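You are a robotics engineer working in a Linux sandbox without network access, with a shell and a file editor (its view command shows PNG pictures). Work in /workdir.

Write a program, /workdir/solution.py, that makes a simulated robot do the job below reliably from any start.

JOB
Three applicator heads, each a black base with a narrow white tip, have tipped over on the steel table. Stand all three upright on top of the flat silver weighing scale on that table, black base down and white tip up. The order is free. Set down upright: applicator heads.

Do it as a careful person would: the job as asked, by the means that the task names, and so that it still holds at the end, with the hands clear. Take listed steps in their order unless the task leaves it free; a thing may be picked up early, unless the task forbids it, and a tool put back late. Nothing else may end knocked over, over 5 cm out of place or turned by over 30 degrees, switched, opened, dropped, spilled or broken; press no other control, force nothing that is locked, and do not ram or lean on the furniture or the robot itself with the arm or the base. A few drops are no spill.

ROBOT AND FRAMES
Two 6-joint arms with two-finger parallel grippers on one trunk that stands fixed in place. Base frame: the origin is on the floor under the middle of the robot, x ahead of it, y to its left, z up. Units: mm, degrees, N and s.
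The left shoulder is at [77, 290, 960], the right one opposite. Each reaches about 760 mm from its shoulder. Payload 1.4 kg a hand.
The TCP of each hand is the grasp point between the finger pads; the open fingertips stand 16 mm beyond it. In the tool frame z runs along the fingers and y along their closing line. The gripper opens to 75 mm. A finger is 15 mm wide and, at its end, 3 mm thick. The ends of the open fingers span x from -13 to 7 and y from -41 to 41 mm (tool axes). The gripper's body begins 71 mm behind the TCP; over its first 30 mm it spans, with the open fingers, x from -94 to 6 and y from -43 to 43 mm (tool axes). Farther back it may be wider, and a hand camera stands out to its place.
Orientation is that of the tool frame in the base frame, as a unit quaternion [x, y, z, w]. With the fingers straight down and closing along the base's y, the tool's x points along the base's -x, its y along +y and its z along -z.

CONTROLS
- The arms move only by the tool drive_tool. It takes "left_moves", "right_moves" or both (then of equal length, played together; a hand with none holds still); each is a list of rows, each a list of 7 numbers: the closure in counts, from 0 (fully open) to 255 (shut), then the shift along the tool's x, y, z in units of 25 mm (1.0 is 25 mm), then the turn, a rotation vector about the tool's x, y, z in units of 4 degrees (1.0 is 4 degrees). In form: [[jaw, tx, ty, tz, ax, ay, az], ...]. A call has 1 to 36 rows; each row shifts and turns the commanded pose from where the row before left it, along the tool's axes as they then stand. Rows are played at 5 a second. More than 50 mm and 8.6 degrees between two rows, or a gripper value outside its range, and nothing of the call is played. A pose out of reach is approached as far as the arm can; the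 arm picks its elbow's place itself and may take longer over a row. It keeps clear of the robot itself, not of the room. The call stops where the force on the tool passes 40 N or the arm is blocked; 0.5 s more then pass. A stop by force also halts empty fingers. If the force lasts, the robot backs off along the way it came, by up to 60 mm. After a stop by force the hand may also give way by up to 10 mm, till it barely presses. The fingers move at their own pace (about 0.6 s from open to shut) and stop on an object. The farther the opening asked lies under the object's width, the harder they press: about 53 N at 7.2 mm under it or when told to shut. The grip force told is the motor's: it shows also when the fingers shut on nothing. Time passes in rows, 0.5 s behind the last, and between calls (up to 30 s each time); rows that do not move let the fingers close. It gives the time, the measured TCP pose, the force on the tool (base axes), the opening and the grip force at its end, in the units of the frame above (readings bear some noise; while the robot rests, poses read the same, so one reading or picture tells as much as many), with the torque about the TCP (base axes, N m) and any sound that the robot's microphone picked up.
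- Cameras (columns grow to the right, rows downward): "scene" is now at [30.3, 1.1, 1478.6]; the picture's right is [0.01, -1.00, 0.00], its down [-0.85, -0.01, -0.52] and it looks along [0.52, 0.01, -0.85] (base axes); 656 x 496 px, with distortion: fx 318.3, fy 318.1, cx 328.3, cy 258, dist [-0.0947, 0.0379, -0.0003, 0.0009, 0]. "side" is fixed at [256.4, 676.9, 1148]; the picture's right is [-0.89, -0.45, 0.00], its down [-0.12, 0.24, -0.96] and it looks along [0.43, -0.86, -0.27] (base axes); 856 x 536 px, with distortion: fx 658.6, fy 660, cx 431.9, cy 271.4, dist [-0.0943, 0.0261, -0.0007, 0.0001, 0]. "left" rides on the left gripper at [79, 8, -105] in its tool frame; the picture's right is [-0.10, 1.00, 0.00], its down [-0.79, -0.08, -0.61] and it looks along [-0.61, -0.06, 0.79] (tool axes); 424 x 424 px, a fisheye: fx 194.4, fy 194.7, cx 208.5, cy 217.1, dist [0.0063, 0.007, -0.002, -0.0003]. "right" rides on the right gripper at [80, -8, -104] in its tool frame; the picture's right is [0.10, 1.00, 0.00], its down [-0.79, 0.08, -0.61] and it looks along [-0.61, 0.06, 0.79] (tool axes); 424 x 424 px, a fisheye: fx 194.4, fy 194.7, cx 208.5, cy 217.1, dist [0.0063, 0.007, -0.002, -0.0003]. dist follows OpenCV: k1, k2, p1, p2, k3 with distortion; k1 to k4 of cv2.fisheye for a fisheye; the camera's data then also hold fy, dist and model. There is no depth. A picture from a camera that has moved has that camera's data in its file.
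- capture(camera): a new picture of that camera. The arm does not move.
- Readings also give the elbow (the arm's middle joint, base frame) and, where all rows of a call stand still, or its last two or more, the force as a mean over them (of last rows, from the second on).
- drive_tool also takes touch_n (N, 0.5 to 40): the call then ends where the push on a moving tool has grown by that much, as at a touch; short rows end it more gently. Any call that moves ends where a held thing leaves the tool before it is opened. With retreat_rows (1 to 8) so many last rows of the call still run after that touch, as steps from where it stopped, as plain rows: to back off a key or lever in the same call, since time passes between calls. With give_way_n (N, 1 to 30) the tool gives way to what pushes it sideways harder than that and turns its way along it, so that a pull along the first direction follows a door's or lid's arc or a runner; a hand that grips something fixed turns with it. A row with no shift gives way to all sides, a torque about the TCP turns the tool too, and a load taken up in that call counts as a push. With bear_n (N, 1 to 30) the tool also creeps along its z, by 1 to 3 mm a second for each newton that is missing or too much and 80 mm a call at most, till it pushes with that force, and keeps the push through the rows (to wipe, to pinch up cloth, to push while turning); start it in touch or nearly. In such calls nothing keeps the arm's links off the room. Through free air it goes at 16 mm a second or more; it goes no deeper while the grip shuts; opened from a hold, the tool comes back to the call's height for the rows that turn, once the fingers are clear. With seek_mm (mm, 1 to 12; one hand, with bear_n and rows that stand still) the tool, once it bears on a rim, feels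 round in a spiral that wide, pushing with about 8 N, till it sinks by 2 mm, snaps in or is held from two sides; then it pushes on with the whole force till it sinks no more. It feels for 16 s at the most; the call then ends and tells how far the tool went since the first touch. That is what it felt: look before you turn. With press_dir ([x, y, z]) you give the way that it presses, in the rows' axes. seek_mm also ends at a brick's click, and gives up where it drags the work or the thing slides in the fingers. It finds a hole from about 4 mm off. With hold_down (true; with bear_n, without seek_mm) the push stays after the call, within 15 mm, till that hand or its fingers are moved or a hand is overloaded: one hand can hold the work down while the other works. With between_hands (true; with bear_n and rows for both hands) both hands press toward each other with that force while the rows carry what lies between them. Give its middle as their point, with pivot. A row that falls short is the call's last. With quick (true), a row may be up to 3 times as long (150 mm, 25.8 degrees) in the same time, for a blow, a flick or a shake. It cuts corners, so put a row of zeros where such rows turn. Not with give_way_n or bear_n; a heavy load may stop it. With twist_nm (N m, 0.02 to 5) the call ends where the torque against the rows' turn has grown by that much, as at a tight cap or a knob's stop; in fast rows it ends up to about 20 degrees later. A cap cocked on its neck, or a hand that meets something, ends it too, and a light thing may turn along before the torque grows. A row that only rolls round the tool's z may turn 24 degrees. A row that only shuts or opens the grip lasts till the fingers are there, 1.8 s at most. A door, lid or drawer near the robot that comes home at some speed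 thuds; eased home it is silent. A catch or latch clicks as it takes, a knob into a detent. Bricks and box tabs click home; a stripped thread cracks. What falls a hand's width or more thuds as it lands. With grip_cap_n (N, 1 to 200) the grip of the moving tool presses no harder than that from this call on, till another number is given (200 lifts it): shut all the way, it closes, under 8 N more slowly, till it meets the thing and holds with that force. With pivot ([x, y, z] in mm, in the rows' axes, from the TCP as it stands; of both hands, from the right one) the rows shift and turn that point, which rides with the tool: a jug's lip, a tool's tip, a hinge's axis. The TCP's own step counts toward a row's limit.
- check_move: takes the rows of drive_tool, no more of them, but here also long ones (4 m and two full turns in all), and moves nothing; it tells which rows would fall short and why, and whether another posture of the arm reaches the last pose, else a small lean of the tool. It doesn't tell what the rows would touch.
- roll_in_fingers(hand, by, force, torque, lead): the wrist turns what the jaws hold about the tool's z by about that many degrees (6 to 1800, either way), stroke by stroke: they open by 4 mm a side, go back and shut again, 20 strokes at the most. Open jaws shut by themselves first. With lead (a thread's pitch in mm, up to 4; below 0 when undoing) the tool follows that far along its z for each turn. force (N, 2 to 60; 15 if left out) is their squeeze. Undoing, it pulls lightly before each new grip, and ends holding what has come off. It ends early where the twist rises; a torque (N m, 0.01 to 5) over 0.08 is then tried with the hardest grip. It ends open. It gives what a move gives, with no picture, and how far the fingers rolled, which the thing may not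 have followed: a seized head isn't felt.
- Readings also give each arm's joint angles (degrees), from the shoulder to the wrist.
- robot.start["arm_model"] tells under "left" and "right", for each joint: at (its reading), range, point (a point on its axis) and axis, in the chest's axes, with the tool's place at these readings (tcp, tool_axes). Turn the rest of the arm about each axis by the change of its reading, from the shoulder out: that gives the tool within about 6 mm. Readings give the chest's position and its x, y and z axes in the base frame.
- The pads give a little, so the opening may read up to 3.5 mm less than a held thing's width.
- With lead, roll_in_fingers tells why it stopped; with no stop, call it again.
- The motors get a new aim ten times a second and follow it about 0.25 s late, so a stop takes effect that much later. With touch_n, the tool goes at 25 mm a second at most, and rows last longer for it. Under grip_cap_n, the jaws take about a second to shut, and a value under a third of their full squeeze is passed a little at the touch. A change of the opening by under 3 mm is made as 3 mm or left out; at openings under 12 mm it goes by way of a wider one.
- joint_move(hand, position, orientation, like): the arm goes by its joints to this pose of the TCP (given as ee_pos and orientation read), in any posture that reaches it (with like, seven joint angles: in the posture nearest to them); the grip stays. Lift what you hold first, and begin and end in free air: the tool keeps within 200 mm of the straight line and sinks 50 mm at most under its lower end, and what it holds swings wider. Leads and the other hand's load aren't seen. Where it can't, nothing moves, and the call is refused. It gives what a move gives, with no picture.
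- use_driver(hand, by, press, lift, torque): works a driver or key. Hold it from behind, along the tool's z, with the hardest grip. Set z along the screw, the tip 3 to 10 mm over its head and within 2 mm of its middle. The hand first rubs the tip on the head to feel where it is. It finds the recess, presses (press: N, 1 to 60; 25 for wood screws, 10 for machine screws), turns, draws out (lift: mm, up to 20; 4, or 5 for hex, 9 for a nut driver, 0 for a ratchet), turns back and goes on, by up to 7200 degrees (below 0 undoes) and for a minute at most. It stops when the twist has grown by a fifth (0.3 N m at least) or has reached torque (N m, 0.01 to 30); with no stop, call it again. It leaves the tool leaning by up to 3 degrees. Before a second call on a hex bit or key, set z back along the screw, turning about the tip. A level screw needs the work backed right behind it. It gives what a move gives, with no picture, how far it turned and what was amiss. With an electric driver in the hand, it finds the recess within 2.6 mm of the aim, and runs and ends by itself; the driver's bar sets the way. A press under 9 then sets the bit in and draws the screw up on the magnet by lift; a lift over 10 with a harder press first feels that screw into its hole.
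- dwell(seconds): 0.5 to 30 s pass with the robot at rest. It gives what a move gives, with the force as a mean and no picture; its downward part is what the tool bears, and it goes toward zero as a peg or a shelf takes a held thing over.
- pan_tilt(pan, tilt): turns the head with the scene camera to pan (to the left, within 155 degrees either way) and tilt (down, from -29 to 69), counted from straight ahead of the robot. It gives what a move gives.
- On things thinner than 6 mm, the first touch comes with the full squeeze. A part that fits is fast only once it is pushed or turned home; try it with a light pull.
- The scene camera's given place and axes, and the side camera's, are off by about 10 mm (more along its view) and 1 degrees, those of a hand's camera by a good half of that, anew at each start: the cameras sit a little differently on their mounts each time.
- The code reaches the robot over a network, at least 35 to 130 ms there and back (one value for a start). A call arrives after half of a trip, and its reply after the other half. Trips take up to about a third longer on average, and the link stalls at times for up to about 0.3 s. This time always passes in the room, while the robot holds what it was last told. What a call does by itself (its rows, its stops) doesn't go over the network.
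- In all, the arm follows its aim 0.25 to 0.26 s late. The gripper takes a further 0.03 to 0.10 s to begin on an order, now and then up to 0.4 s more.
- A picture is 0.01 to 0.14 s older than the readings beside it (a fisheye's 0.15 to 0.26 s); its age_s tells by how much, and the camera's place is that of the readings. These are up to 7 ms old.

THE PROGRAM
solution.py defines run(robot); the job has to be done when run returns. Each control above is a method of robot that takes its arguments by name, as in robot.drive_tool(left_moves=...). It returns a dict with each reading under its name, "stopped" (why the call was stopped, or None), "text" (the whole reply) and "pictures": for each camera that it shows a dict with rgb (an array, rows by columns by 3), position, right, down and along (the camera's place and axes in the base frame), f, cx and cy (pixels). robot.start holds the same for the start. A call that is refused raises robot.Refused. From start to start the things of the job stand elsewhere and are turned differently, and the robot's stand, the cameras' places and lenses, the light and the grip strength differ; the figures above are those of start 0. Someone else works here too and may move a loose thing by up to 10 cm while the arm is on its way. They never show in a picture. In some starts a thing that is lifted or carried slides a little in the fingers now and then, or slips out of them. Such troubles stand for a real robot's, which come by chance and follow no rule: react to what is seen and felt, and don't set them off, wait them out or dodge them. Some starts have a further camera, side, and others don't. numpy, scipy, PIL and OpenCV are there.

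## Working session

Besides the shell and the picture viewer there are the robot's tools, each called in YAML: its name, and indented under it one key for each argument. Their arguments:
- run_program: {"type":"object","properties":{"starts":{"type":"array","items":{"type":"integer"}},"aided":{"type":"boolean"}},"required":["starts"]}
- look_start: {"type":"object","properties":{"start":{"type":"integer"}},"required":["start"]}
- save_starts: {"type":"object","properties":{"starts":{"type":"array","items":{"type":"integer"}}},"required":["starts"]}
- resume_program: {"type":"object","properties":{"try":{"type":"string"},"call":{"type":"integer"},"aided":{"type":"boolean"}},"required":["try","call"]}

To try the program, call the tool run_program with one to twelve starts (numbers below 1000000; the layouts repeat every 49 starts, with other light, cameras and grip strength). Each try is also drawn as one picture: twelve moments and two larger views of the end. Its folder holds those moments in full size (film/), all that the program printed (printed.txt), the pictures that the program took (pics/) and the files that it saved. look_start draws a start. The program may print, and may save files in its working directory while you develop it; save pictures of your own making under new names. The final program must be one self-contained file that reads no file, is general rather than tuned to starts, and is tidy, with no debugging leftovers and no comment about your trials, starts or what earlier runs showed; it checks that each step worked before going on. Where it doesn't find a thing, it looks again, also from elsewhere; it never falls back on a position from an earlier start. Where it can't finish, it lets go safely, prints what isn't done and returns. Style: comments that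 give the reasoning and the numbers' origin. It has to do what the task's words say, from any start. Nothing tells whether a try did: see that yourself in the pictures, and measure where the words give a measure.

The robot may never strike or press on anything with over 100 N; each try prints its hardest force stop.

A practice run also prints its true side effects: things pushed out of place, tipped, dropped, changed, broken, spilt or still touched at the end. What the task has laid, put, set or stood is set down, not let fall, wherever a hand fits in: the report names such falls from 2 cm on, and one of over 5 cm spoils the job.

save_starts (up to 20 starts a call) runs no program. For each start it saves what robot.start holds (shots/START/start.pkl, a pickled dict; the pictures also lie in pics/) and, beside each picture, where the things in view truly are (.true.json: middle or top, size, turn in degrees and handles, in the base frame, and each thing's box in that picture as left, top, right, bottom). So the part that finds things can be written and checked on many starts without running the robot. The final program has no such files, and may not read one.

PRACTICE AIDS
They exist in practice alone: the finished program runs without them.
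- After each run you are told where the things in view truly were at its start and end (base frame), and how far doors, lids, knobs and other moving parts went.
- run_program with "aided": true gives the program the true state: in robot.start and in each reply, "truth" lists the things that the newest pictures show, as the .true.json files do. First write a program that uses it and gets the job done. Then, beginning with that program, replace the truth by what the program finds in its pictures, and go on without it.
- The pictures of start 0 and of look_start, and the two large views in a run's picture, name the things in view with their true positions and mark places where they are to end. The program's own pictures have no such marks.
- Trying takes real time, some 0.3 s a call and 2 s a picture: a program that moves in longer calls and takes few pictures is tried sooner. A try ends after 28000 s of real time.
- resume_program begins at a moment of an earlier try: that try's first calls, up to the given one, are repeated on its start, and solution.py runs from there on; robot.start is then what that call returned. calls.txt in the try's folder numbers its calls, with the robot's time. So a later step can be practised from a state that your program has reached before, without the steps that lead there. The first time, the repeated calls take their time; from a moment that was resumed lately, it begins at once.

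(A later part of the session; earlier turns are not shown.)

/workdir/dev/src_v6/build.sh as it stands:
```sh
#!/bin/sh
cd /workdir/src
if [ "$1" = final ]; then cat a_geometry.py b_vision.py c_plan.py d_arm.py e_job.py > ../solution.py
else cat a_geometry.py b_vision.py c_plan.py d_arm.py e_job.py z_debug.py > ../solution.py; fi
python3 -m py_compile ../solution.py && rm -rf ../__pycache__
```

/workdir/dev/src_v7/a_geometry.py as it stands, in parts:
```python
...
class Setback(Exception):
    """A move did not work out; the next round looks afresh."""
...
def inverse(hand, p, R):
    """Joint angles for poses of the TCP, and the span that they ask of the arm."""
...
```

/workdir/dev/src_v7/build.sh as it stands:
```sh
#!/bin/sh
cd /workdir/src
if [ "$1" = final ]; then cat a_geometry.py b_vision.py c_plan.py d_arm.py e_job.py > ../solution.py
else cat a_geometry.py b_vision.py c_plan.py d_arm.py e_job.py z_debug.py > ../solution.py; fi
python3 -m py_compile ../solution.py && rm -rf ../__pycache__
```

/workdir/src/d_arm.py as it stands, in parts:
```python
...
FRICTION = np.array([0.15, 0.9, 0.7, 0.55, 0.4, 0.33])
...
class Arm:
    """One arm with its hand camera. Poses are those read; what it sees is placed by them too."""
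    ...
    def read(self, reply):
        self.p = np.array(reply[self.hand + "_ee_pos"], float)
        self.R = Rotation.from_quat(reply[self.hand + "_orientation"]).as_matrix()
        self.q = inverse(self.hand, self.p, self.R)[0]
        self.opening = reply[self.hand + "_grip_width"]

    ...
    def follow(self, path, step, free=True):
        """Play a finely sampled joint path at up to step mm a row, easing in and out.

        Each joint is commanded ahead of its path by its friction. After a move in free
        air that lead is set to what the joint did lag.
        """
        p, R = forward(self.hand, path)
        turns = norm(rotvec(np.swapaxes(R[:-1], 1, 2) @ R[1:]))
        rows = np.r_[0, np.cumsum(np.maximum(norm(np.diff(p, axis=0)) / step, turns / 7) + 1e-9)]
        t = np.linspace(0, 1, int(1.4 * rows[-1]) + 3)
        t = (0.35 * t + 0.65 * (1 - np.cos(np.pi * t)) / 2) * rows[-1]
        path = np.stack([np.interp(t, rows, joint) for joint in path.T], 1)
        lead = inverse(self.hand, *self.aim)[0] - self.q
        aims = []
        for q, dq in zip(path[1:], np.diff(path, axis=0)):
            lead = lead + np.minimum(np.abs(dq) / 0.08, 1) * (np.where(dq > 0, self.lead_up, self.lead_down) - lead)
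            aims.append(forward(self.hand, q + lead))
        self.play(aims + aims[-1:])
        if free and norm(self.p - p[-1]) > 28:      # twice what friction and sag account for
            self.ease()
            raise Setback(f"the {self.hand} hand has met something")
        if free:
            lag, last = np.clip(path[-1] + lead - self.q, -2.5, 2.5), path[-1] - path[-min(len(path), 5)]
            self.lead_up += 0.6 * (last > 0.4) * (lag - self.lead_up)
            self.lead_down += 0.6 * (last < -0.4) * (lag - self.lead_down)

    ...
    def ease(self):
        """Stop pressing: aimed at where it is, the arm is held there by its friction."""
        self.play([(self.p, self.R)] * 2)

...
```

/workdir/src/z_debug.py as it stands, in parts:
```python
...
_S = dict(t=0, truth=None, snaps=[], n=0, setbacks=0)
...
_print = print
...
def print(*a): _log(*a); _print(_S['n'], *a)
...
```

```bash
cd /workdir; f() { sed -E 's/ \[\(\[.*//' runs/$1/log.txt | grep -vE 'STANDING d|SIDE d|scale \(|still 0.00' | awk -v a=$2 -v b=$3 '{n=substr($0,2,3)+0} n>=a && n<=b' | cut -c1-140; }; f 038_start640050 33 62; echo; f 038_start640001 108 148
```

```text
[ 33    45]   inspected right [ 655.9 -125.1  772.3] h-83 offset [ -7.    3.1 -27.7]
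[ 33    45] FETCH right o60 tilt34 cost13 -> [ 591.  -104.   772.3] h-98
[ 34    48]      err [ 2.9 -0.8  0.4] [-0.2 -0.   0.1] at [ 651.3 -128.3  842.5] D508 w59.7 F [9.9 2.9 1.3]
[ 37    49]      still 0.162 CREEP
[ 39    50]      still 0.061 CREEP
[ 41    51]    fit 0.90 [ 665.7 -131.6  783. ] h-87 d [ 9.8 -6.5 10.8] lean [-4.4  2.8] 
[ 42    52]      err [0.6 0.2 1.3] [ 0.4 -0.5 -0.1] at [ 658.6 -132.   826.2] D511 w59.7 F [10.   3.2  1.2]
[ 45    54]      still 0.153 CREEP
[ 47    54]    fit 0.83 [ 675.3 -129.2  783.7] h-89 d [9.6 2.4 0.7] lean [-5.6  2.1] 
[ 47    54] Setback: the head is out of reach that way.
[ 49    58]      LAG [ -3.4  -0.3 -16.7]
[ 49    58]      err [-13.5  -3.3 -19.6] [-0.7  1.2 -0.2] at [ 643.1 -135.9  853.1] D509 w59.7 F [ 3.   0.4 -0.5]
[ 50    63]      err [-1.8  1.2 -1.7] [-0.1 -0.1 -0.1] at [ 298.2 -428.8  968.3] D326 w0.0 F [-2.1  3.1 -4.1]
[ 51    63] SURVEY edge 548.0 ['[ 764.  -127.7  800. ] h-88', '[692.3 195.6 800. ] h-88', '[ 662.9 -128.3  800. ] h-88'] 
[ 52    70]      err [-8.6  0.1 -0.4] [-0.3  1.5 -0.1] at [ 592.3 -210.1  851.9] D483 w0.0 F [-3.  -1.2  0.1]
[ 55    71]    fit 0.86 [ 655.6 -126.5  774.6] h-86 d [-0.2 -1.3  2.3] lean [-3.   1.6] 
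[ 56    71]   inspected right [ 655.6 -126.5  774.6] h-86 offset [ -7.3   1.8 -25.4]
[ 56    71] DRAG right o0 tilt42 cost0 [-54.9  -6.   -0. ]
[ 58    78] Setback: the right hand has met something.
[ 60    82]      LAG [ -4.7  -0.2 -19. ]
[ 60    82]      err [ -4.7  -0.2 -19. ] [-0.3  1.6  0.2] at [ 669.9 -120.8  905.5] D462 w0.0 F [-0.4 -0.3 -2.4]
[ 61    86]      LAG [ 7.1 -3.4 11.6]
[ 61    86]      err [ 7.1 -3.4 11.6] [-1.2 -2.2 -0. ] at [ 307.1 -433.4  981.6] D335 w0.0 F [2.4 0.3 0.8]
[ 62    86] SURVEY edge 548.0 ['[ 662.8 -128.2  800. ] h-88', '[692.3 195.7 800. ] h-88', '[ 763.9 -127.7  800. ] h-87'] 

[108   143]   inspected right [584.8 -96.2 778. ] h-92 offset [  2.3 -10.6 -22. ]
[108   143] STAND right o56 tilt35 cost0
[108   143]   spot [684.8  24.6 796. ] az27 tilt56 of 62 inset60
[109   150]      err [ 1.  -0.2 -3.7] [-0.4 -0.3 -0.1] at [586.5 -90.5 842. ] D506 w56.4 F [0.  0.4 0.5]
[112   150]    fit 0.88 [601.5 -92.5 791.2] h-96 d [16.7  3.6 13.2] lean [-2.2  0.5] 
[113   152]      err [-0.7 -0.6 -3.3] [-0.1  0.7  0.1] at [601.6 -87.3 827.6] D507 w56.4 F [2.7 0.7 0.5]
[116   153]    fit 0.89 [602.  -90.1 790.8] h-96 d [ 0.6  2.5 -0.4] lean [-1.9  0. ] 
[117   155]      err [-0.3 -0.4  0. ] [ 0.1 -0.4 -0. ] at [602.4 -84.6 815.5] D501 w56.4 F [-5.6 -0.6  0.1]
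[118   156]      err [3.8 0.9 9.6] [ 0.2 -1.1  0. ] at [606.5 -83.3 816.1] D503 w56.4 F [-3.6 -0.2  0.6]
[121   157]    fit 0.82 [600.9 -90.  790.6] h-97 d [-1.1  0.  -0.2] lean [-2.3  0.1] 
[122   159]      err [-0.7 -0.3 -4.4] [-0.3  0.8 -0.1] at [605.8 -83.6 821.7] D508 w56.4 F [13.   0.7 -2. ]
[123   160]      err [-0.2  0.2  3.8] [ 0.9 -0.4  0.1] at [601.4 -84.  819.1] D500 w56.4 F [-14.7  -0.8   0.9]
[124   162]      err [ 2.8  0.5 12.1] [ 0.7 -1.   0. ] at [604.4 -83.7 818.4] D501 w56.4 F [-5.6 -0.7  0.9]
[127   163]    fit 0.84 [599.5 -90.5 790.3] h-96 d [-1.4 -0.5 -0.3] lean [-2.4  0.1] 
[128   164]      err [ 1.   0.1 -0.6] [ 0.1 -0.6  0.2] at [605.4 -83.6 827.8] D506 w56.4 F [12.3  0.7 -0.2]
[129   166]      err [ 1.2 -0.5  1.1] [-0.1 -0.3 -0.2] at [601.4 -85.2 816.1] D500 w56.4 F [-13.7  -1.1   1.2]
[130   168]      err [ 3.9  1.  13.1] [ 0.3 -1.3  0.1] at [604.1 -83.7 819.1] D501 w56.4 F [ 1.4 -0.2  0.4]
[133   168]    fit 0.81 [598.7 -91.  790.2] h-96 d [-0.9 -0.5 -0.1] lean [-2.1  0. ] 
[134   170]      err [-1.3  0.1 -7.2] [-0.1  0.7  0. ] at [602.7 -83.7 821.8] D506 w56.4 F [ 8.8  1.6 -2.1]
[135   171]      err [-1.4 -1.  -3.2] [-0.2  0.5 -0.1] at [597.9 -86.1 811.7] D499 w56.4 F [-12.   -0.9   0. ]
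[136   173]      err [ 3.1  1.1 11.4] [ 0.1 -1.   0.1] at [602.4 -84.  817.3] D500 w56.4 F [-2.3 -0.5 -0.9]
[139   174]    fit 0.80 [599.5 -90.7 790.3] h-96 d [0.8 0.3 0.1] lean [-2.2  0.1] 
[140   175]      err [ 1.3 -0.3  4.5] [ 0.1 -0.5  0.1] at [603.7 -84.3 831.8] D505 w56.4 F [ 9.9  0.9 -1. ]
[141   177]      LAG [ 4.1  1.1 12.9]
[141   177]      err [ 4.1  1.1 12.9] [ 0.2 -1.3  0.1] at [604.3 -83.8 827.9] D502 w56.4 F [-0.8 -0.1 -0.4]
[142   179]      err [ 5.4 -0.3 14.4] [ 0.3 -1.4 -0.2] at [605.6 -85.2 820.4] D501 w56.4 F [-7.5  0.3  1.3]
[145   180]      still 0.013
[145   180]    fit 0.88 [599.4 -92.5 790. ] h-97 d [-0.1 -1.8 -0.3] lean [-2.2  0.1] 
[146   182]      err [ 0.3 -0.  -1. ] [-0.1  0.1 -0.2] at [600.4 -86.7 813.7] D499 w56.4 F [-1.3  0.   1.2]
[147   183]      err [1.9 0.3 7.2] [ 0.1 -1.   0.1] at [602.  -86.4 812.9] D498 w56.4 F [0.5 0.3 0.1]
[147   183] Setback: the fingers do not get into place.
```

```bash
cd /workdir; python3 - <<'E'
p='src/d_arm.py'; s=open(p).read()
s=s.replace('''            self.ease()
            raise Setback(f"the {self.hand} hand has met something")
''','''            self.ease()
            self.lead_up, self.lead_down = FRICTION.copy(), -FRICTION
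            raise Setback(f"the {self.hand} hand has not arrived")
''')
open(p,'w').write(s)
p='src/z_debug.py'; s=open(p).read()
s+='''_G = open('leads.txt', 'w')
_f0 = Arm.follow
def _f1(s, path, step, free=True):
    u, d = s.lead_up.copy(), s.lead_down.copy(); D0 = inverse(s.hand, s.p, s.R)[1]
    _f0(s, path, step, free)
    lu = np.where(u != s.lead_up, u + (s.lead_up - u) / 0.6, np.nan); ld = np.where(d != s.lead_down, d + (s.lead_down - d) / 0.6, np.nan)
    _print(_S['n'], int(s.hand == 'left'), round(float(D0)), round(float(inverse(s.hand, s.p, s.R)[1])), *np.round(np.r_[lu, ld], 2), file=_G, flush=True)
Arm.follow = _f1
'''
open(p,'w').write(s)
E
src/build.sh; python3 -c "print([(n,n%49) for n in (650003,650107,650211,650316,650420,650526,650630,650735,650841,650947,651052,651156)])"
```

```text
[(650003, 18), (650107, 24), (650211, 30), (650316, 37), (650420, 43), (650526, 2), (650630, 8), (650735, 15), (650841, 23), (650947, 31), (651052, 38), (651156, 44)]
```

run_program:
  starts: [650003,650107,650211,650316,650420,650526,650630,650735,650841,650947,651052,651156]

```text
start 650003: the program ran to its end; ended at 373 s after 253 calls; force stops 0; side effects: none; picture: runs/039_start650003/film.png
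truly, at the start (base frame, mm): applicator head middle [600.0, -182.0, 807.0], turned 0.0 degrees; parts scale middle [666.0, -29.0, 809.0], turned 180.0 degrees; applicator head middle [630.0, 138.0, 807.0], turned 0.0 degrees; applicator head middle [700.0, -182.0, 807.0], turned 0.0 degrees; parts scale tare button middle [611.0, 57.0, 819.0], slid to -0.0 (shut 0.0, open 2.0)
truly, at the end (base frame, mm): applicator head middle [699.0, -75.0, 840.0], turned 110.0 degrees; parts scale middle [666.0, -29.0, 809.0], turned 180.0 degrees; applicator head middle [658.0, 8.0, 840.0], turned 69.0 degrees; applicator head middle [640.0, -84.0, 840.0], turned 111.0 degrees
truly, parts that move: parts scale tare button slides from 0 (shut) to 2 (open) mm: -0 at the start, -0 to -0 on the way, -0 at the end; spray bottle trigger turns from 0 (shut) to 20 (open) degrees: -0 at the start, -0 to -0 on the way, -0 at the end; inspection lamp switch slides from 0 (shut) to 2 (open) mm: -0 at the start, -0 to -0 on the way, -0 at the end
253 All three heads stand upright on the scale.

start 650107: the program ran to its end; ended at 406 s after 283 calls; force stops 0; side effects: none; picture: runs/039_start650107/film.png
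truly, at the start (base frame, mm): applicator head middle [600.0, -132.0, 807.0], turned 0.0 degrees; parts scale middle [639.0, 28.0, 809.0], turned -8.0 degrees; applicator head middle [630.0, 188.0, 807.0], turned 0.0 degrees; applicator head middle [700.0, -132.0, 807.0], turned 0.0 degrees; parts scale tare button middle [681.0, -65.0, 819.0], slid to -0.0 (shut 0.0, open 2.0)
truly, at the end (base frame, mm): applicator head middle [671.0, -20.0, 840.0], turned 121.0 degrees; parts scale middle [639.0, 28.0, 809.0], turned -8.0 degrees; applicator head middle [626.0, 99.0, 840.0], turned 62.0 degrees; applicator head middle [613.0, -21.0, 840.0], turned 77.0 degrees; empty tray middle [706.0, -480.0, 807.0], turned -90.0 degrees
truly, parts that move: parts scale tare button slides from 0 (shut) to 2 (open) mm: -0 at the start, -0 to -0 on the way, -0 at the end; spray bottle trigger turns from 0 (shut) to 20 (open) degrees: -0 at the start, -0 to -0 on the way, -0 at the end; inspection lamp switch slides from 0 (shut) to 2 (open) mm: -0 at the start, -0 to -0 on the way, -0 at the end
283 All three heads stand upright on the scale.

start 650211: the program ran to its end; ended at 376 s after 274 calls; force stops 0; side effects: none; picture: runs/039_start650211/film.png
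truly, at the start (base frame, mm): applicator head middle [600.0, -82.0, 807.0], turned 0.0 degrees; parts scale middle [582.0, 115.0, 809.0], turned 91.0 degrees; applicator head middle [630.0, 238.0, 807.0], turned 0.0 degrees; applicator head middle [700.0, -82.0, 807.0], turned 0.0 degrees
truly, at the end (base frame, mm): applicator head middle [580.0, 149.0, 840.0], turned 112.0 degrees; parts scale middle [582.0, 115.0, 809.0], turned 91.0 degrees; applicator head middle [525.0, 151.0, 840.0], turned 70.0 degrees; applicator head middle [548.0, 88.0, 840.0], turned 127.0 degrees; empty tray middle [706.0, -430.0, 807.0], turned -90.0 degrees
truly, parts that move: parts scale tare button slides from 0 (shut) to 2 (open) mm: -0 at the start, -0 to -0 on the way, -0 at the end; spray bottle trigger turns from 0 (shut) to 20 (open) degrees: -0 at the start, -0 to -0 on the way, -0 at the end; inspection lamp switch slides from 0 (shut) to 2 (open) mm: -0 at the start, -0 to -0 on the way, -0 at the end
274 All three heads stand upright on the scale.

start 650316: the program ran to its end; ended at 413 s after 285 calls; force stops 0; side effects: none; picture: runs/039_start650316/film.png
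truly, at the start (base frame, mm): applicator head middle [600.0, -132.0, 807.0], turned 0.0 degrees; parts scale middle [575.0, 4.0, 809.0], turned 95.0 degrees; applicator head middle [630.0, 188.0, 807.0], turned 0.0 degrees; applicator head middle [700.0, -132.0, 807.0], turned 0.0 degrees; parts scale tare button middle [656.0, 66.0, 819.0], slid to -0.0 (shut 0.0, open 2.0)
truly, at the end (base frame, mm): applicator head middle [588.0, 34.0, 840.0], turned 94.0 degrees; parts scale middle [575.0, 4.0, 809.0], turned 95.0 degrees; applicator head middle [521.0, 43.0, 840.0], turned 62.0 degrees; applicator head middle [551.0, -20.0, 840.0], turned 120.0 degrees; empty tray middle [706.0, -480.0, 807.0], turned -90.0 degrees
truly, parts that move: parts scale tare button slides from 0 (shut) to 2 (open) mm: -0 at the start, -0 to -0 on the way, -0 at the end; spray bottle trigger turns from 0 (shut) to 20 (open) degrees: -0 at the start, -0 to -0 on the way, -0 at the end; inspection lamp switch slides from 0 (shut) to 2 (open) mm: -0 at the start, -0 to -0 on the way, -0 at the end
285 All three heads stand upright on the scale.

start 650420: the program ran to its end; ended at 307 s after 218 calls; force stops 0; side effects: none; picture: runs/039_start650420/film.png
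truly, at the start (base frame, mm): applicator head middle [600.0, -82.0, 807.0], turned 0.0 degrees; parts scale middle [637.0, 88.0, 809.0], turned 73.0 degrees; applicator head middle [630.0, 238.0, 807.0], turned 0.0 degrees; applicator head middle [700.0, -82.0, 807.0], turned 0.0 degrees
truly, at the end (base frame, mm): applicator head middle [637.0, 63.0, 840.0], turned 124.0 degrees; parts scale middle [637.0, 88.0, 809.0], turned 73.0 degrees; applicator head middle [581.0, 131.0, 840.0], turned 68.0 degrees; applicator head middle [570.0, 60.0, 840.0], turned 125.0 degrees; empty tray middle [706.0, -430.0, 807.0], turned -90.0 degrees
truly, parts that move: parts scale tare button slides from 0 (shut) to 2 (open) mm: -0 at the start, -0 to -0 on the way, -0 at the end; spray bottle trigger turns from 0 (shut) to 20 (open) degrees: -0 at the start, -0 to -0 on the way, -0 at the end; inspection lamp switch slides from 0 (shut) to 2 (open) mm: -0 at the start, -0 to -0 on the way, -0 at the end
218 All three heads stand upright on the scale.

start 650526: the program ran to its end; ended at 309 s after 217 calls; force stops 0; side effects: none; picture: runs/039_start650526/film.png
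truly, at the start (base frame, mm): applicator head middle [600.0, -132.0, 807.0], turned 0.0 degrees; parts scale middle [646.0, 55.0, 809.0], turned -93.0 degrees; applicator head middle [630.0, 188.0, 807.0], turned 0.0 degrees; applicator head middle [700.0, -132.0, 807.0], turned 0.0 degrees; parts scale tare button middle [557.0, 4.0, 819.0], slid to -0.0 (shut 0.0, open 2.0)
truly, at the end (base frame, mm): applicator head middle [671.0, 26.0, 840.0], turned 137.0 degrees; parts scale middle [646.0, 55.0, 809.0], turned -93.0 degrees; applicator head middle [605.0, 82.0, 840.0], turned 66.0 degrees; applicator head middle [620.0, 29.0, 840.0], turned 98.0 degrees; empty tray middle [706.0, -480.0, 807.0], turned -90.0 degrees
truly, parts that move: parts scale tare button slides from 0 (shut) to 2 (open) mm: -0 at the start, -0 to -0 on the way, -0 at the end; spray bottle trigger turns from 0 (shut) to 20 (open) degrees: -0 at the start, -0 to -0 on the way, -0 at the end; inspection lamp switch slides from 0 (shut) to 2 (open) mm: -0 at the start, -0 to -0 on the way, -0 at the end
217 All three heads stand upright on the scale.

start 650630: the program ran to its end; ended at 412 s after 294 calls; force stops 0; side effects: none; picture: runs/039_start650630/film.png
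truly, at the start (base frame, mm): applicator head middle [650.0, -182.0, 807.0], turned 0.0 degrees; parts scale middle [695.0, -20.0, 809.0], turned 74.0 degrees; applicator head middle [680.0, 138.0, 807.0], turned 0.0 degrees; applicator head middle [750.0, -182.0, 807.0], turned 0.0 degrees
truly, at the end (base frame, mm): applicator head middle [720.0, -49.0, 840.0], turned 111.0 degrees; parts scale middle [695.0, -20.0, 809.0], turned 74.0 degrees; applicator head middle [643.0, 22.0, 840.0], turned 62.0 degrees; applicator head middle [640.0, -38.0, 840.0], turned 103.0 degrees
truly, parts that move: parts scale tare button slides from 0 (shut) to 2 (open) mm: -0 at the start, -0 to -0 on the way, -0 at the end; spray bottle trigger turns from 0 (shut) to 20 (open) degrees: -0 at the start, -0 to -0 on the way, -0 at the end; inspection lamp switch slides from 0 (shut) to 2 (open) mm: -0 at the start, -0 to -0 on the way, -0 at the end
294 All three heads stand upright on the scale.

start 650735: the program ran to its end; ended at 350 s after 250 calls; force stops 0; side effects: none; picture: runs/039_start650735/film.png
truly, at the start (base frame, mm): applicator head middle [600.0, -182.0, 807.0], turned 0.0 degrees; parts scale middle [649.0, -21.0, 809.0], turned 6.0 degrees; applicator head middle [630.0, 138.0, 807.0], turned 0.0 degrees; applicator head middle [700.0, -182.0, 807.0], turned 0.0 degrees
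truly, at the end (base frame, mm): applicator head middle [670.0, -31.0, 840.0], turned 117.0 degrees; parts scale middle [649.0, -21.0, 809.0], turned 6.0 degrees; applicator head middle [612.0, 17.0, 840.0], turned 79.0 degrees; applicator head middle [626.0, -67.0, 840.0], turned 115.0 degrees
truly, parts that move: parts scale tare button slides from 0 (shut) to 2 (open) mm: -0 at the start, -0 to -0 on the way, -0 at the end; spray bottle trigger turns from 0 (shut) to 20 (open) degrees: -0 at the start, -0 to -0 on the way, -0 at the end; inspection lamp switch slides from 0 (shut) to 2 (open) mm: -0 at the start, -0 to -0 on the way, -0 at the end
250 All three heads stand upright on the scale.

start 650841: the program ran to its end; ended at 301 s after 218 calls; force stops 0; side effects: none; picture: runs/039_start650841/film.png
truly, at the start (base frame, mm): applicator head middle [600.0, -182.0, 807.0], turned 0.0 degrees; parts scale middle [644.0, -12.0, 809.0], turned 96.0 degrees; applicator head middle [630.0, 138.0, 807.0], turned 0.0 degrees; applicator head middle [700.0, -182.0, 807.0], turned 0.0 degrees
truly, at the end (base frame, mm): applicator head middle [647.0, -34.0, 840.0], turned 115.0 degrees; parts scale middle [644.0, -12.0, 809.0], turned 96.0 degrees; applicator head middle [571.0, 32.0, 840.0], turned 61.0 degrees; applicator head middle [596.0, -50.0, 840.0], turned 99.0 degrees
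truly, parts that move: parts scale tare button slides from 0 (shut) to 2 (open) mm: -0 at the start, -0 to -0 on the way, -0 at the end; spray bottle trigger turns from 0 (shut) to 20 (open) degrees: -0 at the start, -0 to -0 on the way, -0 at the end; inspection lamp switch slides from 0 (shut) to 2 (open) mm: -0 at the start, -0 to -0 on the way, -0 at the end
218 All three heads stand upright on the scale.

start 650947: the program ran to its end; ended at 343 s after 253 calls; force stops 0; side effects: none; picture: runs/039_start650947/film.png
truly, at the start (base frame, mm): applicator head middle [600.0, -132.0, 807.0], turned 0.0 degrees; parts scale middle [598.0, 36.0, 809.0], turned 87.0 degrees; applicator head middle [630.0, 188.0, 807.0], turned 0.0 degrees; applicator head middle [700.0, -132.0, 807.0], turned 0.0 degrees; parts scale tare button middle [687.0, 86.0, 819.0], slid to -0.0 (shut 0.0, open 2.0)
truly, at the end (base frame, mm): applicator head middle [649.0, 6.0, 840.0], turned 143.0 degrees; parts scale middle [598.0, 36.0, 809.0], turned 87.0 degrees; applicator head middle [548.0, 27.0, 840.0], turned 60.0 degrees; applicator head middle [602.0, -9.0, 840.0], turned 99.0 degrees; empty tray middle [706.0, -480.0, 807.0], turned -90.0 degrees
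truly, parts that move: parts scale tare button slides from 0 (shut) to 2 (open) mm: -0 at the start, -0 to -0 on the way, -0 at the end; spray bottle trigger turns from 0 (shut) to 20 (open) degrees: -0 at the start, -0 to -0 on the way, -0 at the end; inspection lamp switch slides from 0 (shut) to 2 (open) mm: -0 at the start, -0 to -0 on the way, -0 at the end
253 All three heads stand upright on the scale.

start 651052: the program ran to its end; ended at 366 s after 262 calls; force stops 0; side effects: none; picture: runs/039_start651052/film.png
truly, at the start (base frame, mm): applicator head middle [600.0, -132.0, 807.0], turned 0.0 degrees; parts scale middle [670.0, 15.0, 809.0], turned 83.0 degrees; applicator head middle [630.0, 188.0, 807.0], turned 0.0 degrees; applicator head middle [700.0, -132.0, 807.0], turned 0.0 degrees
truly, at the end (base frame, mm): applicator head middle [658.0, 3.0, 840.0], turned 113.0 degrees; parts scale middle [670.0, 15.0, 809.0], turned 83.0 degrees; applicator head middle [623.0, 68.0, 840.0], turned 77.0 degrees; applicator head middle [587.0, -17.0, 840.0], turned 105.0 degrees; empty tray middle [706.0, -480.0, 807.0], turned -90.0 degrees
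truly, parts that move: parts scale tare button slides from 0 (shut) to 2 (open) mm: -0 at the start, -0 to -0 on the way, -0 at the end; spray bottle trigger turns from 0 (shut) to 20 (open) degrees: -0 at the start, -0 to -0 on the way, -0 at the end; inspection lamp switch slides from 0 (shut) to 2 (open) mm: -0 at the start, -0 to -0 on the way, -0 at the end
262 All three heads stand upright on the scale.

start 651156: the program ran to its end; ended at 339 s after 251 calls; force stops 0; side effects: none; picture: runs/039_start651156/film.png
truly, at the start (base frame, mm): applicator head middle [600.0, -132.0, 807.0], turned 0.0 degrees; parts scale middle [597.0, 26.0, 809.0], turned -70.0 degrees; applicator head middle [630.0, 188.0, 807.0], turned 0.0 degrees; applicator head middle [700.0, -132.0, 807.0], turned 0.0 degrees; parts scale tare button middle [535.0, -55.0, 819.0], slid to -0.0 (shut 0.0, open 2.0)
truly, at the end (base frame, mm): applicator head middle [618.0, 38.0, 840.0], turned 105.0 degrees; parts scale middle [597.0, 26.0, 809.0], turned -70.0 degrees; applicator head middle [557.0, 35.0, 840.0], turned 62.0 degrees; applicator head middle [594.0, -15.0, 840.0], turned 105.0 degrees; empty tray middle [706.0, -480.0, 807.0], turned -90.0 degrees
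truly, parts that move: parts scale tare button slides from 0 (shut) to 2 (open) mm: -0 at the start, -0 to -0 on the way, -0 at the end; spray bottle trigger turns from 0 (shut) to 20 (open) degrees: -0 at the start, -0 to -0 on the way, -0 at the end
251 All three heads stand upright on the scale.
```

```bash
cd /workdir; ls; cat src/build.sh; wc -l src/*; ls runs | tail -15
```

```text
dev
pics
runs
shots
solution.py
src
start0
#!/bin/sh
cd /workdir/src
if [ "$1" = final ]; then cat a_geometry.py b_vision.py c_plan.py d_arm.py e_job.py > ../solution.py
else cat a_geometry.py b_vision.py c_plan.py d_arm.py e_job.py z_debug.py > ../solution.py; fi
python3 -m py_compile ../solution.py && rm -rf ../__pycache__
  246 src/a_geometry.py
  393 src/b_vision.py
    5 src/build.sh
  269 src/c_plan.py
  155 src/d_arm.py
  375 src/e_job.py
   83 src/z_debug.py
 1526 total
038_start640042
038_start640050
038_start640064
039_start650003
039_start650107
039_start650211
039_start650316
039_start650420
039_start650526
039_start650630
039_start650735
039_start650841
039_start650947
039_start651052
039_start651156
```

```bash
cd /workdir; cat src/d_arm.py; cat src/e_job.py
```

```text
# -------------------------------------------------------------------- motion

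# Friction holds each joint back by about this much, which comes to +-10 mm at the fingers.
FRICTION = np.array([0.15, 0.9, 0.7, 0.55, 0.4, 0.33])
GRIP_N = 15     # ample for so light a thing, and too little to flick it away


class Arm:
    """One arm with its hand camera. Poses are those read; what it sees is placed by them too."""

    def __init__(self, robot, hand):
        self.robot, self.hand = robot, hand
        self.read(robot.start)
        self.aim = self.p, self.R   # rows are steps from the pose last commanded
        self.jaw = 0.0
        self.lead_up, self.lead_down = FRICTION.copy(), -FRICTION
        picture = robot.start["pictures"].get(hand) or self.capture()
        self.mount = calibrate_mount(View(picture).moved(self.R.T, -self.R.T @ self.p), self.opening)

    def read(self, reply):
        self.p = np.array(reply[self.hand + "_ee_pos"], float)
        self.R = Rotation.from_quat(reply[self.hand + "_orientation"]).as_matrix()
        self.q = inverse(self.hand, self.p, self.R)[0]
        self.opening = reply[self.hand + "_grip_width"]

    def joints(self, p, R):
        return np.clip(inverse(self.hand, p, R)[0], JOINT_MIN + 2, JOINT_MAX - 2)

    def reaches(self, p, R):
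        reached, axes = forward(self.hand, self.joints(p, R))
        return norm(reached - p) < 3 and norm(rotvec(axes.T @ R)) < 1

    def capture(self):
        return self.robot.capture(camera=self.hand)["pictures"][self.hand]

    def tool_view(self):
        """A new picture, in tool axes, taken once the hand is still.

        Near full stretch it can creep through the joints' play for 2 s after the motors have stopped.
        """
        view = View(self.capture())
        for _ in range(5):
            self.wait(1)
            before, view = view, View(self.capture())
            if view.is_like(before):
                break
        view.p, view.R = self.mount.p, self.mount.R
        view.hide_hand(self.opening)
        return view

    def view(self):
        return self.tool_view().moved(self.R, self.p)

    def play(self, poses):
        """Command a list of poses, a row each; steps over the limit for a row are split."""
        rows, aims = [], []
        p0, R0 = self.aim
        for p1, R1 in poses:
            turn = rotvec(R0.T @ R1)
            n = int(max(norm(p1 - p0) / 48, norm(turn) / 8.4)) + 1
            shift, step = (p1 - p0) / n, rot(turn / n)
            for _ in range(n):
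                rows.append([self.jaw, *map(float, R0.T @ shift / 25), *map(float, turn / n / 4)])
                p0, R0 = p0 + shift, R0 @ step
                aims.append((p0, R0))
        for i in range(0, len(rows), 36):
            reply = self.robot.drive_tool(**{self.hand + "_moves": rows[i:i + 36]}, grip_cap_n=GRIP_N)
            self.read(reply)
            self.aim = aims[i:i + 36][-1]
            if reply["stopped"]:
                self.aim = self.p, self.R
                raise Setback(f"the {self.hand} arm stopped: {reply['stopped']}")

    def follow(self, path, step, free=True):
        """Play a finely sampled joint path at up to step mm a row, easing in and out.

        Each joint is commanded ahead of its path by its friction. After a move in free
        air that lead is set to what the joint did lag.
        """
        p, R = forward(self.hand, path)
        turns = norm(rotvec(np.swapaxes(R[:-1], 1, 2) @ R[1:]))
        rows = np.r_[0, np.cumsum(np.maximum(norm(np.diff(p, axis=0)) / step, turns / 7) + 1e-9)]
        t = np.linspace(0, 1, int(1.4 * rows[-1]) + 3)
        t = (0.35 * t + 0.65 * (1 - np.cos(np.pi * t)) / 2) * rows[-1]
        path = np.stack([np.interp(t, rows, joint) for joint in path.T], 1)
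        lead = inverse(self.hand, *self.aim)[0] - self.q
        aims = []
        for q, dq in zip(path[1:], np.diff(path, axis=0)):
            lead = lead + np.minimum(np.abs(dq) / 0.08, 1) * (np.where(dq > 0, self.lead_up, self.lead_down) - lead)
            aims.append(forward(self.hand, q + lead))
        self.play(aims + aims[-1:])
        if free and norm(self.p - p[-1]) > 28:      # twice what friction and sag account for
            self.ease()
            self.lead_up, self.lead_down = FRICTION.copy(), -FRICTION
            raise Setback(f"the {self.hand} hand has not arrived")
        if free:
            lag, last = np.clip(path[-1] + lead - self.q, -2.5, 2.5), path[-1] - path[-min(len(path), 5)]
            self.lead_up += 0.6 * (last > 0.4) * (lag - self.lead_up)
            self.lead_down += 0.6 * (last < -0.4) * (lag - self.lead_down)

    def line(self, p, R, step=10, free=True, start=None):
        """Go straight to a pose, from where the hand is or, in touch, from the last goal."""
        p0, R0 = (self.p, self.R) if start is None else (start, R)
        f = np.linspace(0, 1, 20)[:, None]
        self.follow(self.joints(p0 + f * (p - p0), rot(f * rotvec(R @ R0.T)) @ R0), step, free)

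    def travel(self, p, R, ground, load=None):
        """Swing by the joints to a pose, no higher than is needed to pass 18 mm over all things."""
        points = hand_points(max(self.opening, 75 * (1 - self.jaw / 255)))
        points = points if load is None else np.vstack([points, load])
        f = np.linspace(0, 1, 80)
        way, axes = forward(self.hand, self.q + f[:, None] * (self.joints(p, R) - self.q))
        ends = way[[0, -1]]
        way[:, 2] = np.interp(f, [0, 1], ends[:, 2])
        z = way[:, 2] + np.maximum(18 - ground.clearance(way, axes, points), 0)
        z = (z - 250 * np.abs(f - f[:, None])).max(1)       # ramps instead of steps
        way[:, 2] = np.minimum(np.maximum.accumulate(z), np.maximum.accumulate(z[::-1])[::-1])
        path = self.joints(np.vstack([ends[0], way, ends[1]]), axes[np.r_[0, :len(f), -1]])
        self.follow(path, 40 if load is None else 25)

    def set_jaw(self, opening):
        """The opening for the rows to come."""
        self.jaw = 255 * (1 - opening / 75)

    def wait(self, rows):
        self.play([self.aim] * rows)

    def grip(self, opening):
        """Shut (which takes a second under the cap on the force) or open, and stay in place."""
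        self.set_jaw(opening)
        self.wait(4 if opening else 7)

    def ease(self):
        """Stop pressing: aimed at where it is, the arm is held there by its friction."""
        self.play([(self.p, self.R)] * 2)

    def touch_down(self, p, R, above, below):
        """Lower in small steps past a pose till the hand stays behind; True if it met something.

        Friction alone can hold it for a step and up to 8 mm over its goal, but hardly for
        two steps. The arm gives by 3 mm a newton, so this presses with some 4 N.
        """
        goal = p + above * UP
        self.line(goal, R)
        heights = [np.inf, self.p[2]]
        while goal[2] > p[2] - below:
            self.line(goal - 4 * UP, R, 5, free=False, start=goal)
            goal = goal - 4 * UP
            heights.append(self.p[2])
            if self.p[2] - goal[2] > (7 if max(heights[-3:]) - heights[-1] < 2 else 11):
                self.ease()
                return True
        return False


# ------------------------------------------------------------------- the job

# (kind, snug), from the move that takes a head farthest and leaves the most to spare
MOVES = [(kind, snug) for snug in (False, True) for kind in ("stand", "fetch", "drag")]
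CLEAR_VIEW = 0.66       # in clear view the scale scores over 0.8, and other places under 0.6


class Job:
    def __init__(self, robot):
        self.robot = robot
        self.arms = {hand: Arm(robot, hand) for hand in SIDE}
        self.offsets = {}       # for each arm: where it finds a thing, less where the scene camera does
        self.gaze = None
        self.survey = None
        self.stood = []         # (spot, leeway) of heads that a hand camera has seen standing
        self.attempts = []      # (head, hand, move); one that worked left the head lying otherwise
        self.put_back = None    # the hand's pose where it took what it holds

    def offset(self, hand):
        """The level part is mostly the scene camera's error, so the other arm's is a fair first guess."""
        return self.offsets.get(hand, next(iter(self.offsets.values()), np.zeros(3)) * [1, 1, 0])

    def planner(self, hand, seen, snug=False):
        return Planner(hand, self.survey, self.offset(hand), seen, snug)

    def plan(self, move, hand, seen, head):
        kind, snug = move
        return getattr(self.planner(hand, seen, snug), kind)(head)

    def ground(self, arm, without=None):
        """The map for swings, with 18 mm to spare for the arm's lag."""
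        return Ground(self.survey, self.offset(arm.hand), 18, without)

    def tried(self, head, hand, move):
        return sum(head.is_like(before) and (hand, move) == (by, made) for before, by, made in self.attempts)

    # Looking

    def scene_view(self, gaze=None):
        if gaze and gaze != self.gaze:
            self.robot.pan_tilt(pan=gaze[0], tilt=gaze[1])
            self.gaze = gaze
        return View(self.robot.capture(camera="scene")["pictures"]["scene"])

    def park(self, arm):
        """Hand up and out to the side, clear of the table and of the scene camera's view."""
        p, R = np.array([300.0, 430.0 * SIDE[arm.hand], 970.0]), tool(20 * SIDE[arm.hand], 20)
        arm.set_jaw(0)      # shut fingers hide the least from the hand camera
        if self.survey:
            arm.travel(p, R, self.ground(arm))
        else:
            arm.line(p, R, 40)

    def take_survey(self):
        """Find scale and heads. Where one is missing, look again with the head turned, at last with the hands."""
        survey = None
        for gaze in ((0, 48), (15, 52), (-15, 44), (0, 48)):
            view = self.scene_view(gaze)
            score, scale = find_scale(view)
            if score > CLEAR_VIEW:
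                edge = find_front_edge(view)
                heads, stood = self.heads_in(view, scale, edge)
                done = [head for head in stood if scale.carries(head.spot)]
                survey = Survey(view, scale, edge, find_clutter(view, scale, edge, heads), heads, done)
                if len(heads) == HEADS:
                    break
        if not survey:
            raise Setback("the scale is not in view")
        self.survey, self.stood = survey, [(head.spot, 8) for head in stood]
        for arm in self.arms.values():
            if len(survey.heads) < HEADS and not self.to_do():
                self.search(arm)

    def heads_in(self, view, scale, edge):
        """All heads in a scene picture, and those that a hand camera saw standing and that haven't stirred.

        From afar, a head that lies with its tip away looks much like one that stands, and
        two that stand in line look like one that lies, so the scene camera only confirms.
        """
        clear, faint = [], []
        for spot, leeway in self.stood:
            score, head = match_head(view, Head(spot, 0.0, "base"), leeway - 2, 90)
            if score > 0.7 and norm(head.spot - spot) < leeway:
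                view.hide(head.place(HEAD_POINTS), 1)
                clear.append(head)
            elif score > 0.5 and norm(head.spot - spot) < leeway:
                faint.append(head)
        # One by the rim, or seen edge-on, shows only faintly. It counts unless something fits better.
        heads = clear + find_heads(view, scale, edge)
        heads = (heads + [head for head in faint if head.is_apart(heads, 30)])[:HEADS]
        return heads, [head for head in clear + faint if head in heads]

    def search(self, arm):
        """Add to the survey what a hand camera finds from two places over the table's front."""
        survey = self.survey
        for y in (30, 170):
            self.go_to_look(arm, np.array([survey.edge + 110, y * SIDE[arm.hand], TABLE + 35]))
            view = arm.view().moved(np.eye(3), -self.offset(arm.hand))
            # At 300 mm a head can seem 80 mm farther off than it is; beyond 400 its distance is a guess.
            found = [head for head in find_heads(view, survey.scale, survey.edge) if norm(head.spot - view.p) < 400]
            for known in survey.heads:
                distances = [norm(head.spot - known.spot) for head in found]
                if min(distances, default=np.inf) < 90:
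                    del found[np.argmin(distances)]
            for head in found[:HEADS - len(survey.heads)]:
                score, fit = match_head(survey.view, head, 27, 15)
                survey.heads.append(fit if score > 0.55 else head)
                survey.clutter &= norm((MAP_POINTS - head.spot)[..., :2]) > 60      # it passed for clutter
            if len(survey.heads) == HEADS:
                break
        self.park(arm)

    def note_standing(self, arm, head, seen):
        """Enter a head that stands on the platter in the survey; a hand's view of it is good to 25 mm."""
        head = head.shifted(-self.offset(arm.hand))
        head.spot[2] = SCALE_TOP
        self.survey.heads[self.survey.heads.index(seen)] = head
        self.stood.append((head.spot, 25))

    def go_to_look(self, arm, spot):
        """Put the hand short of a spot and beside it, so that both cameras see it."""
        p = spot + [-55, 85 * SIDE[arm.hand], 80]
        poses = [tool(bearing(arm.hand, p), tilt) for tilt in range(20, 56, 5)]
        R = next((R for R in poses if inverse(arm.hand, p, R)[1] < 495), poses[-1])
        arm.travel(p, R, self.ground(arm))

    def inspect(self, arm, seen):
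        """Measure a surveyed head in the arm's frame, and with it the two frames' offset."""
        spot = seen.spot + self.offset(arm.hand)
        self.go_to_look(arm, spot)
        close_view = arm.view()
        for radius in (24, 48) if arm.hand in self.offsets else (48,):      # a known offset narrows the search
            score, head = identify_head(close_view, spot, radius)
            if score > 0.6 and norm(head.spot - spot) < radius + 24:
                break
        else:
            raise Setback("the hand camera does not find the head")
        # The level part of the offset holds only if the scene camera sees the head still in its place.
        view = self.scene_view()
        was_there, is_there = (match_head(picture, seen, 6, 0)[0] > 0.7 for picture in (self.survey.view, view))
        if was_there and not is_there and self.tried(seen, arm.hand, "look") < 2:
            raise Setback("the head has been moved")
        if head.standing == seen.standing:
            self.offsets[arm.hand] = np.where([is_there, is_there, True], head.spot - seen.spot, self.offset(arm.hand))
        self.follow_scale(view)
        return head

    def follow_scale(self, view):
        """Follow the scale if someone has moved it; False if it seems to have, but too much is hidden."""
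        scale = self.survey.scale
        stay = find_scale(view, scale.middle, 6, scale.heading)[0]
        score, scale = find_scale(view, scale.middle, 130)
        if score > max(stay + 0.08, CLEAR_VIEW):
            self.survey.scale = scale
        return not stay + 0.08 < score <= CLEAR_VIEW

    # Moves

    def come_down(self, arm, head, grip, ground, height):
        """Bring the hand to a height over its pose at a head, looking and correcting on the way."""
        arm.set_jaw(grip.opening)
        p, R = grip.pose(head)
        arm.travel(p + 50 * UP, R, ground)
        best, first = 0, head.spot
        for attempt in range(7):
            view = arm.view()
            rests = [head.rest] if attempt or head.standing else ["flat", "side"]   # plainest from above
            score, found = best_rest(view, [replace(head, rest=rest) for rest in rests], 15 if attempt else 24, 15)
            head, best = corrected(head, found, view, faint=score < best - 0.12), max(best, score)
            # Tilt errors shift a head by up to 24 mm level and 16 mm down; half as much again is a false fit.
            if score < 0.5 or norm((head.spot - first)[:2]) > 36 or head.spot[2] < first[2] - 24:
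                raise Setback("the head is not where it was")
            # At a joint's limit, a skewed grip only turns the head, but one out of level rolls it over.
            poses = [grip.pose(replace(head, heading=head.heading + skew)) for skew in (0, 4, -4)]
            poses = [pose for pose in poses if arm.reaches(*pose)]
            if not poses:
                raise Setback("the head is out of reach that way")
            p, R = poses[0]
            miss = arm.p - p
            # Shutting centres the head along the closing line; across it the pads are narrow.
            across = np.cross(R[:, 1], UP)
            off = max(abs(dot(miss, across)) / 2.5, abs(dot(miss, np.cross(across, UP))) / 4) / (1 + attempt / 8)
            # A hand that is tilted a little more than it reads meets the table some millimetres early.
            if off < 1 and miss[2] < height + 3 + attempt:
                return head
            if miss[2] < 12:        # fingertips on the table would stick: hop
                arm.line(arm.p + 10 * UP, R)
            if miss[2] > 35 or off > 2:
                arm.line(p + max(22, height) * UP, R)
            else:
                arm.line(p + (height + 7) * UP, R)
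                arm.line(p + (height - 2) * UP, R, 5, free=False)
        raise Setback("the fingers do not get into place")

    def pick(self, arm, head, grip, ground):
        """Take a head and lift it a little higher than the scale, which someone may push into its way."""
        head = self.come_down(arm, head, grip, ground, 0)
        self.put_back = arm.p, arm.R
        arm.grip(0)
        load = Load(head, arm.p, arm.R)
        self.check_grip(arm, load)
        arm.line(arm.p + 26 * UP, arm.R)
        self.check_grip(arm, load)
        return load

    def check_grip(self, arm, load):
        """The pads give by up to 3.5 mm, and the neck is 3 mm slimmer than the ring."""
        if not -6.5 < arm.opening - np.ptp(load.points()[:, 1]) < 4:
            raise Setback(f"the head is not in the fingers as it should be (opening {arm.opening:.0f} mm)")

    def look_at_load(self, arm, load):
        """Measure a head in the fingers, where it may have slid or tipped.

        A fit that takes the ring out from between the pads has caught on something behind it.
        """
        score, head = match_head(arm.tool_view().moved(load.R, load.p), load.head, 9, 0, pitch=10)
        now = replace(load, head=head)
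        slid = now.points(8 * UP) - load.points(8 * UP)
        return now if score > 0.7 and norm(slid[::2]) < 6 else load

    def let_go(self, arm):
        """Open by 10 mm a side and draw the fingers up and, if the arm reaches so far, back."""
        arm.grip(min(arm.opening + 20, 75))
        self.put_back = None
        above, back = arm.p + 45 * UP, -30 * arm.R[:, 2]
        arm.line(above + back * arm.reaches(above + back, arm.R), arm.R, 14)

    def stand(self, arm, seen, head, grip):
        later_hands = [self.hands_for(other)[0] for other in self.to_do() if other is not seen]

        def plan(load):
            found = self.planner(arm.hand, seen).set_up(load, later_hands)
            if not found:
                raise Setback("no free spot on the scale is in reach")
            return found

        def carry():
            """In this posture the hand can be 20 mm lower than it reads, so it stays well above."""
            spot, p, R = plan(load)
            arm.travel(p + 34 * UP, R, self.ground(arm, seen), load.points())
            self.check_grip(arm, load)
            return spot, p, R

        plan(grip.load(head))
        load = self.pick(arm, head, grip, self.ground(arm, seen))
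        self.follow_scale(self.scene_view())
        carry()
        if not self.follow_scale(self.scene_view()):       # get the hand out of the way and see
            arm.travel(load.p + 26 * UP, load.R, self.ground(arm, seen), load.points())
            self.follow_scale(self.scene_view())
            carry()
        load = self.look_at_load(arm, load)
        spot, p, R = carry()
        if not arm.touch_down(p, R, 24, 26):
            raise Setback("the scale is not under the head")
        self.check_grip(arm, load)
        spot = spot + arm.p - p
        self.let_go(arm)
        score, stood = identify_head(arm.view(), spot, 21)
        if score < 0.55 or not stood.standing:
            raise Setback("the head was not seen to stay upright")
        self.note_standing(arm, stood, seen)

    def fetch(self, arm, seen, head, grip, goal):
        load = self.pick(arm, head, grip, self.ground(arm, seen))
        for _ in range(3):
            # The close look has corrected the head's place, and so the goal's.
            p, R = grip.pose(Head(goal.spot + load.head.spot - head.spot, goal.heading, load.head.rest))
            arm.travel(p + 28 * UP, R, self.ground(arm, seen), load.points())
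            self.check_grip(arm, load)
            scale = self.survey.scale
            self.follow_scale(self.scene_view())
            if self.survey.scale is scale:
                break
            plans = (self.planner(arm.hand, seen, snug).fetch(head, grip) for snug in (False, True))
            goal = next(filter(None, plans), (grip, head))[1]
        if not arm.touch_down(p, R, 14, 28):
            raise Setback("the table is not under the head")
        self.let_go(arm)

    def drag(self, arm, seen, head, grip, way):
        p, R = grip.pose(self.come_down(arm, head, grip, self.ground(arm, seen), 20))
        pressed = p - 15 * UP       # about 5 N; and if the finger misses, it just meets the table
        arm.line(pressed, R, 6, free=False)
        arm.line(pressed + way, R, 9, free=False, start=pressed)
        arm.line(p + way + 45 * UP, R, 14, start=pressed + way)

    def advance(self, arm, seen):
        """Look at a head and make the best move; one that has failed twice here comes last."""
        self.attempts.append((seen, arm.hand, "look"))
        head = self.inspect(arm, seen)
        if head.standing and self.survey.scale.carries(head.spot - self.offset(arm.hand)):
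            return self.note_standing(arm, head, seen)
        for move in sorted(MOVES, key=lambda move: self.tried(seen, arm.hand, move) // 2):
            self.attempts.append((seen, arm.hand, move))
            plan = self.plan(move, arm.hand, seen, head)
            if plan:
                return getattr(self, move[0])(arm, seen, head, *plan)
        raise Setback("this arm has no way to move the head")

    def recover(self, arm):
        """Set down whatever is still held where it was taken, and get the fingers clear."""
        arm.wait(3)     # fingers that have just lost their load are still closing
        if self.put_back and arm.opening > 2:
            p, R = self.put_back
            if norm(arm.p - p) > 25:
                arm.travel(p + 28 * UP, R, self.ground(arm), np.array([[0, 0, 25.0]]))
            if norm(arm.p - p) > 8:
                arm.touch_down(p, R, 18, 28)
            self.let_go(arm)
        else:
            self.put_back = None
            arm.line(arm.p + 50 * UP, arm.R)

    # What to do next

    def hands_for(self, head):
        """Both hands, that of the head's side first."""
        return ("left", "right") if head.spot[1] > 30 else ("right", "left")

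    def to_do(self):
        """One in the way on the platter goes first; then, side by side, the nearer before the farther."""
        return sorted((head for head in self.survey.heads if head not in self.survey.done),
                      key=lambda head: (head.spot[2] < SCALE_TOP - 9, self.hands_for(head)[0] == "left", head.spot[0]))

    def choose(self):
        """The next head and the arm that has the best move for it, or None if all has been tried."""
        for patience in (2, 4):
            for head in self.to_do():
                hands = [hand for hand in self.hands_for(head) if self.tried(head, hand, "look") < 2 * patience]
                for move in MOVES:
                    for hand in hands:
                        if (self.tried(head, hand, move) < patience
                                and self.plan(move, hand, head, head.shifted(self.offset(hand)))):
                            return self.arms[hand], head
                # Seen from close by, there may be a way after all, or nothing left to do.
                if hands and self.tried(head, hands[0], "look") < patience / 2:
                    return self.arms[hands[0]], head
        return None

    def safely(self, action, *arguments):
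        """Carry out an action; False if it did not work out."""
        try:
            action(*arguments)
            return True
        except (Setback, self.robot.Refused) as setback:
            print(f"Setback: {setback}.")
            return False

    def insist(self, action, arm):
        """A stop, such as that for a lost load, can end the next call too: try three times."""
        return any(self.safely(action, arm) for _ in range(3))

    def work(self):
        for arm in self.arms.values():
            self.insist(self.park, arm)
        for _ in range(40):     # three moves a head are the most that a smooth run needs
            choice = self.safely(self.take_survey) and self.choose()
            if not choice:
                return
            arm, head = choice
            if not self.safely(self.advance, arm, head) and not self.insist(self.recover, arm):
                self.insist(self.let_go, arm)
            self.insist(self.park, arm)
        self.safely(self.take_survey)


def run(robot):
    job = Job(robot)
    job.work()
    done = len(job.survey.done) if job.survey else 0
    if done == HEADS:
        print("All three heads stand upright on the scale.")
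    else:
        print(f"Not done: {HEADS - done} of the {HEADS} heads could not be stood upright on the scale.")
```

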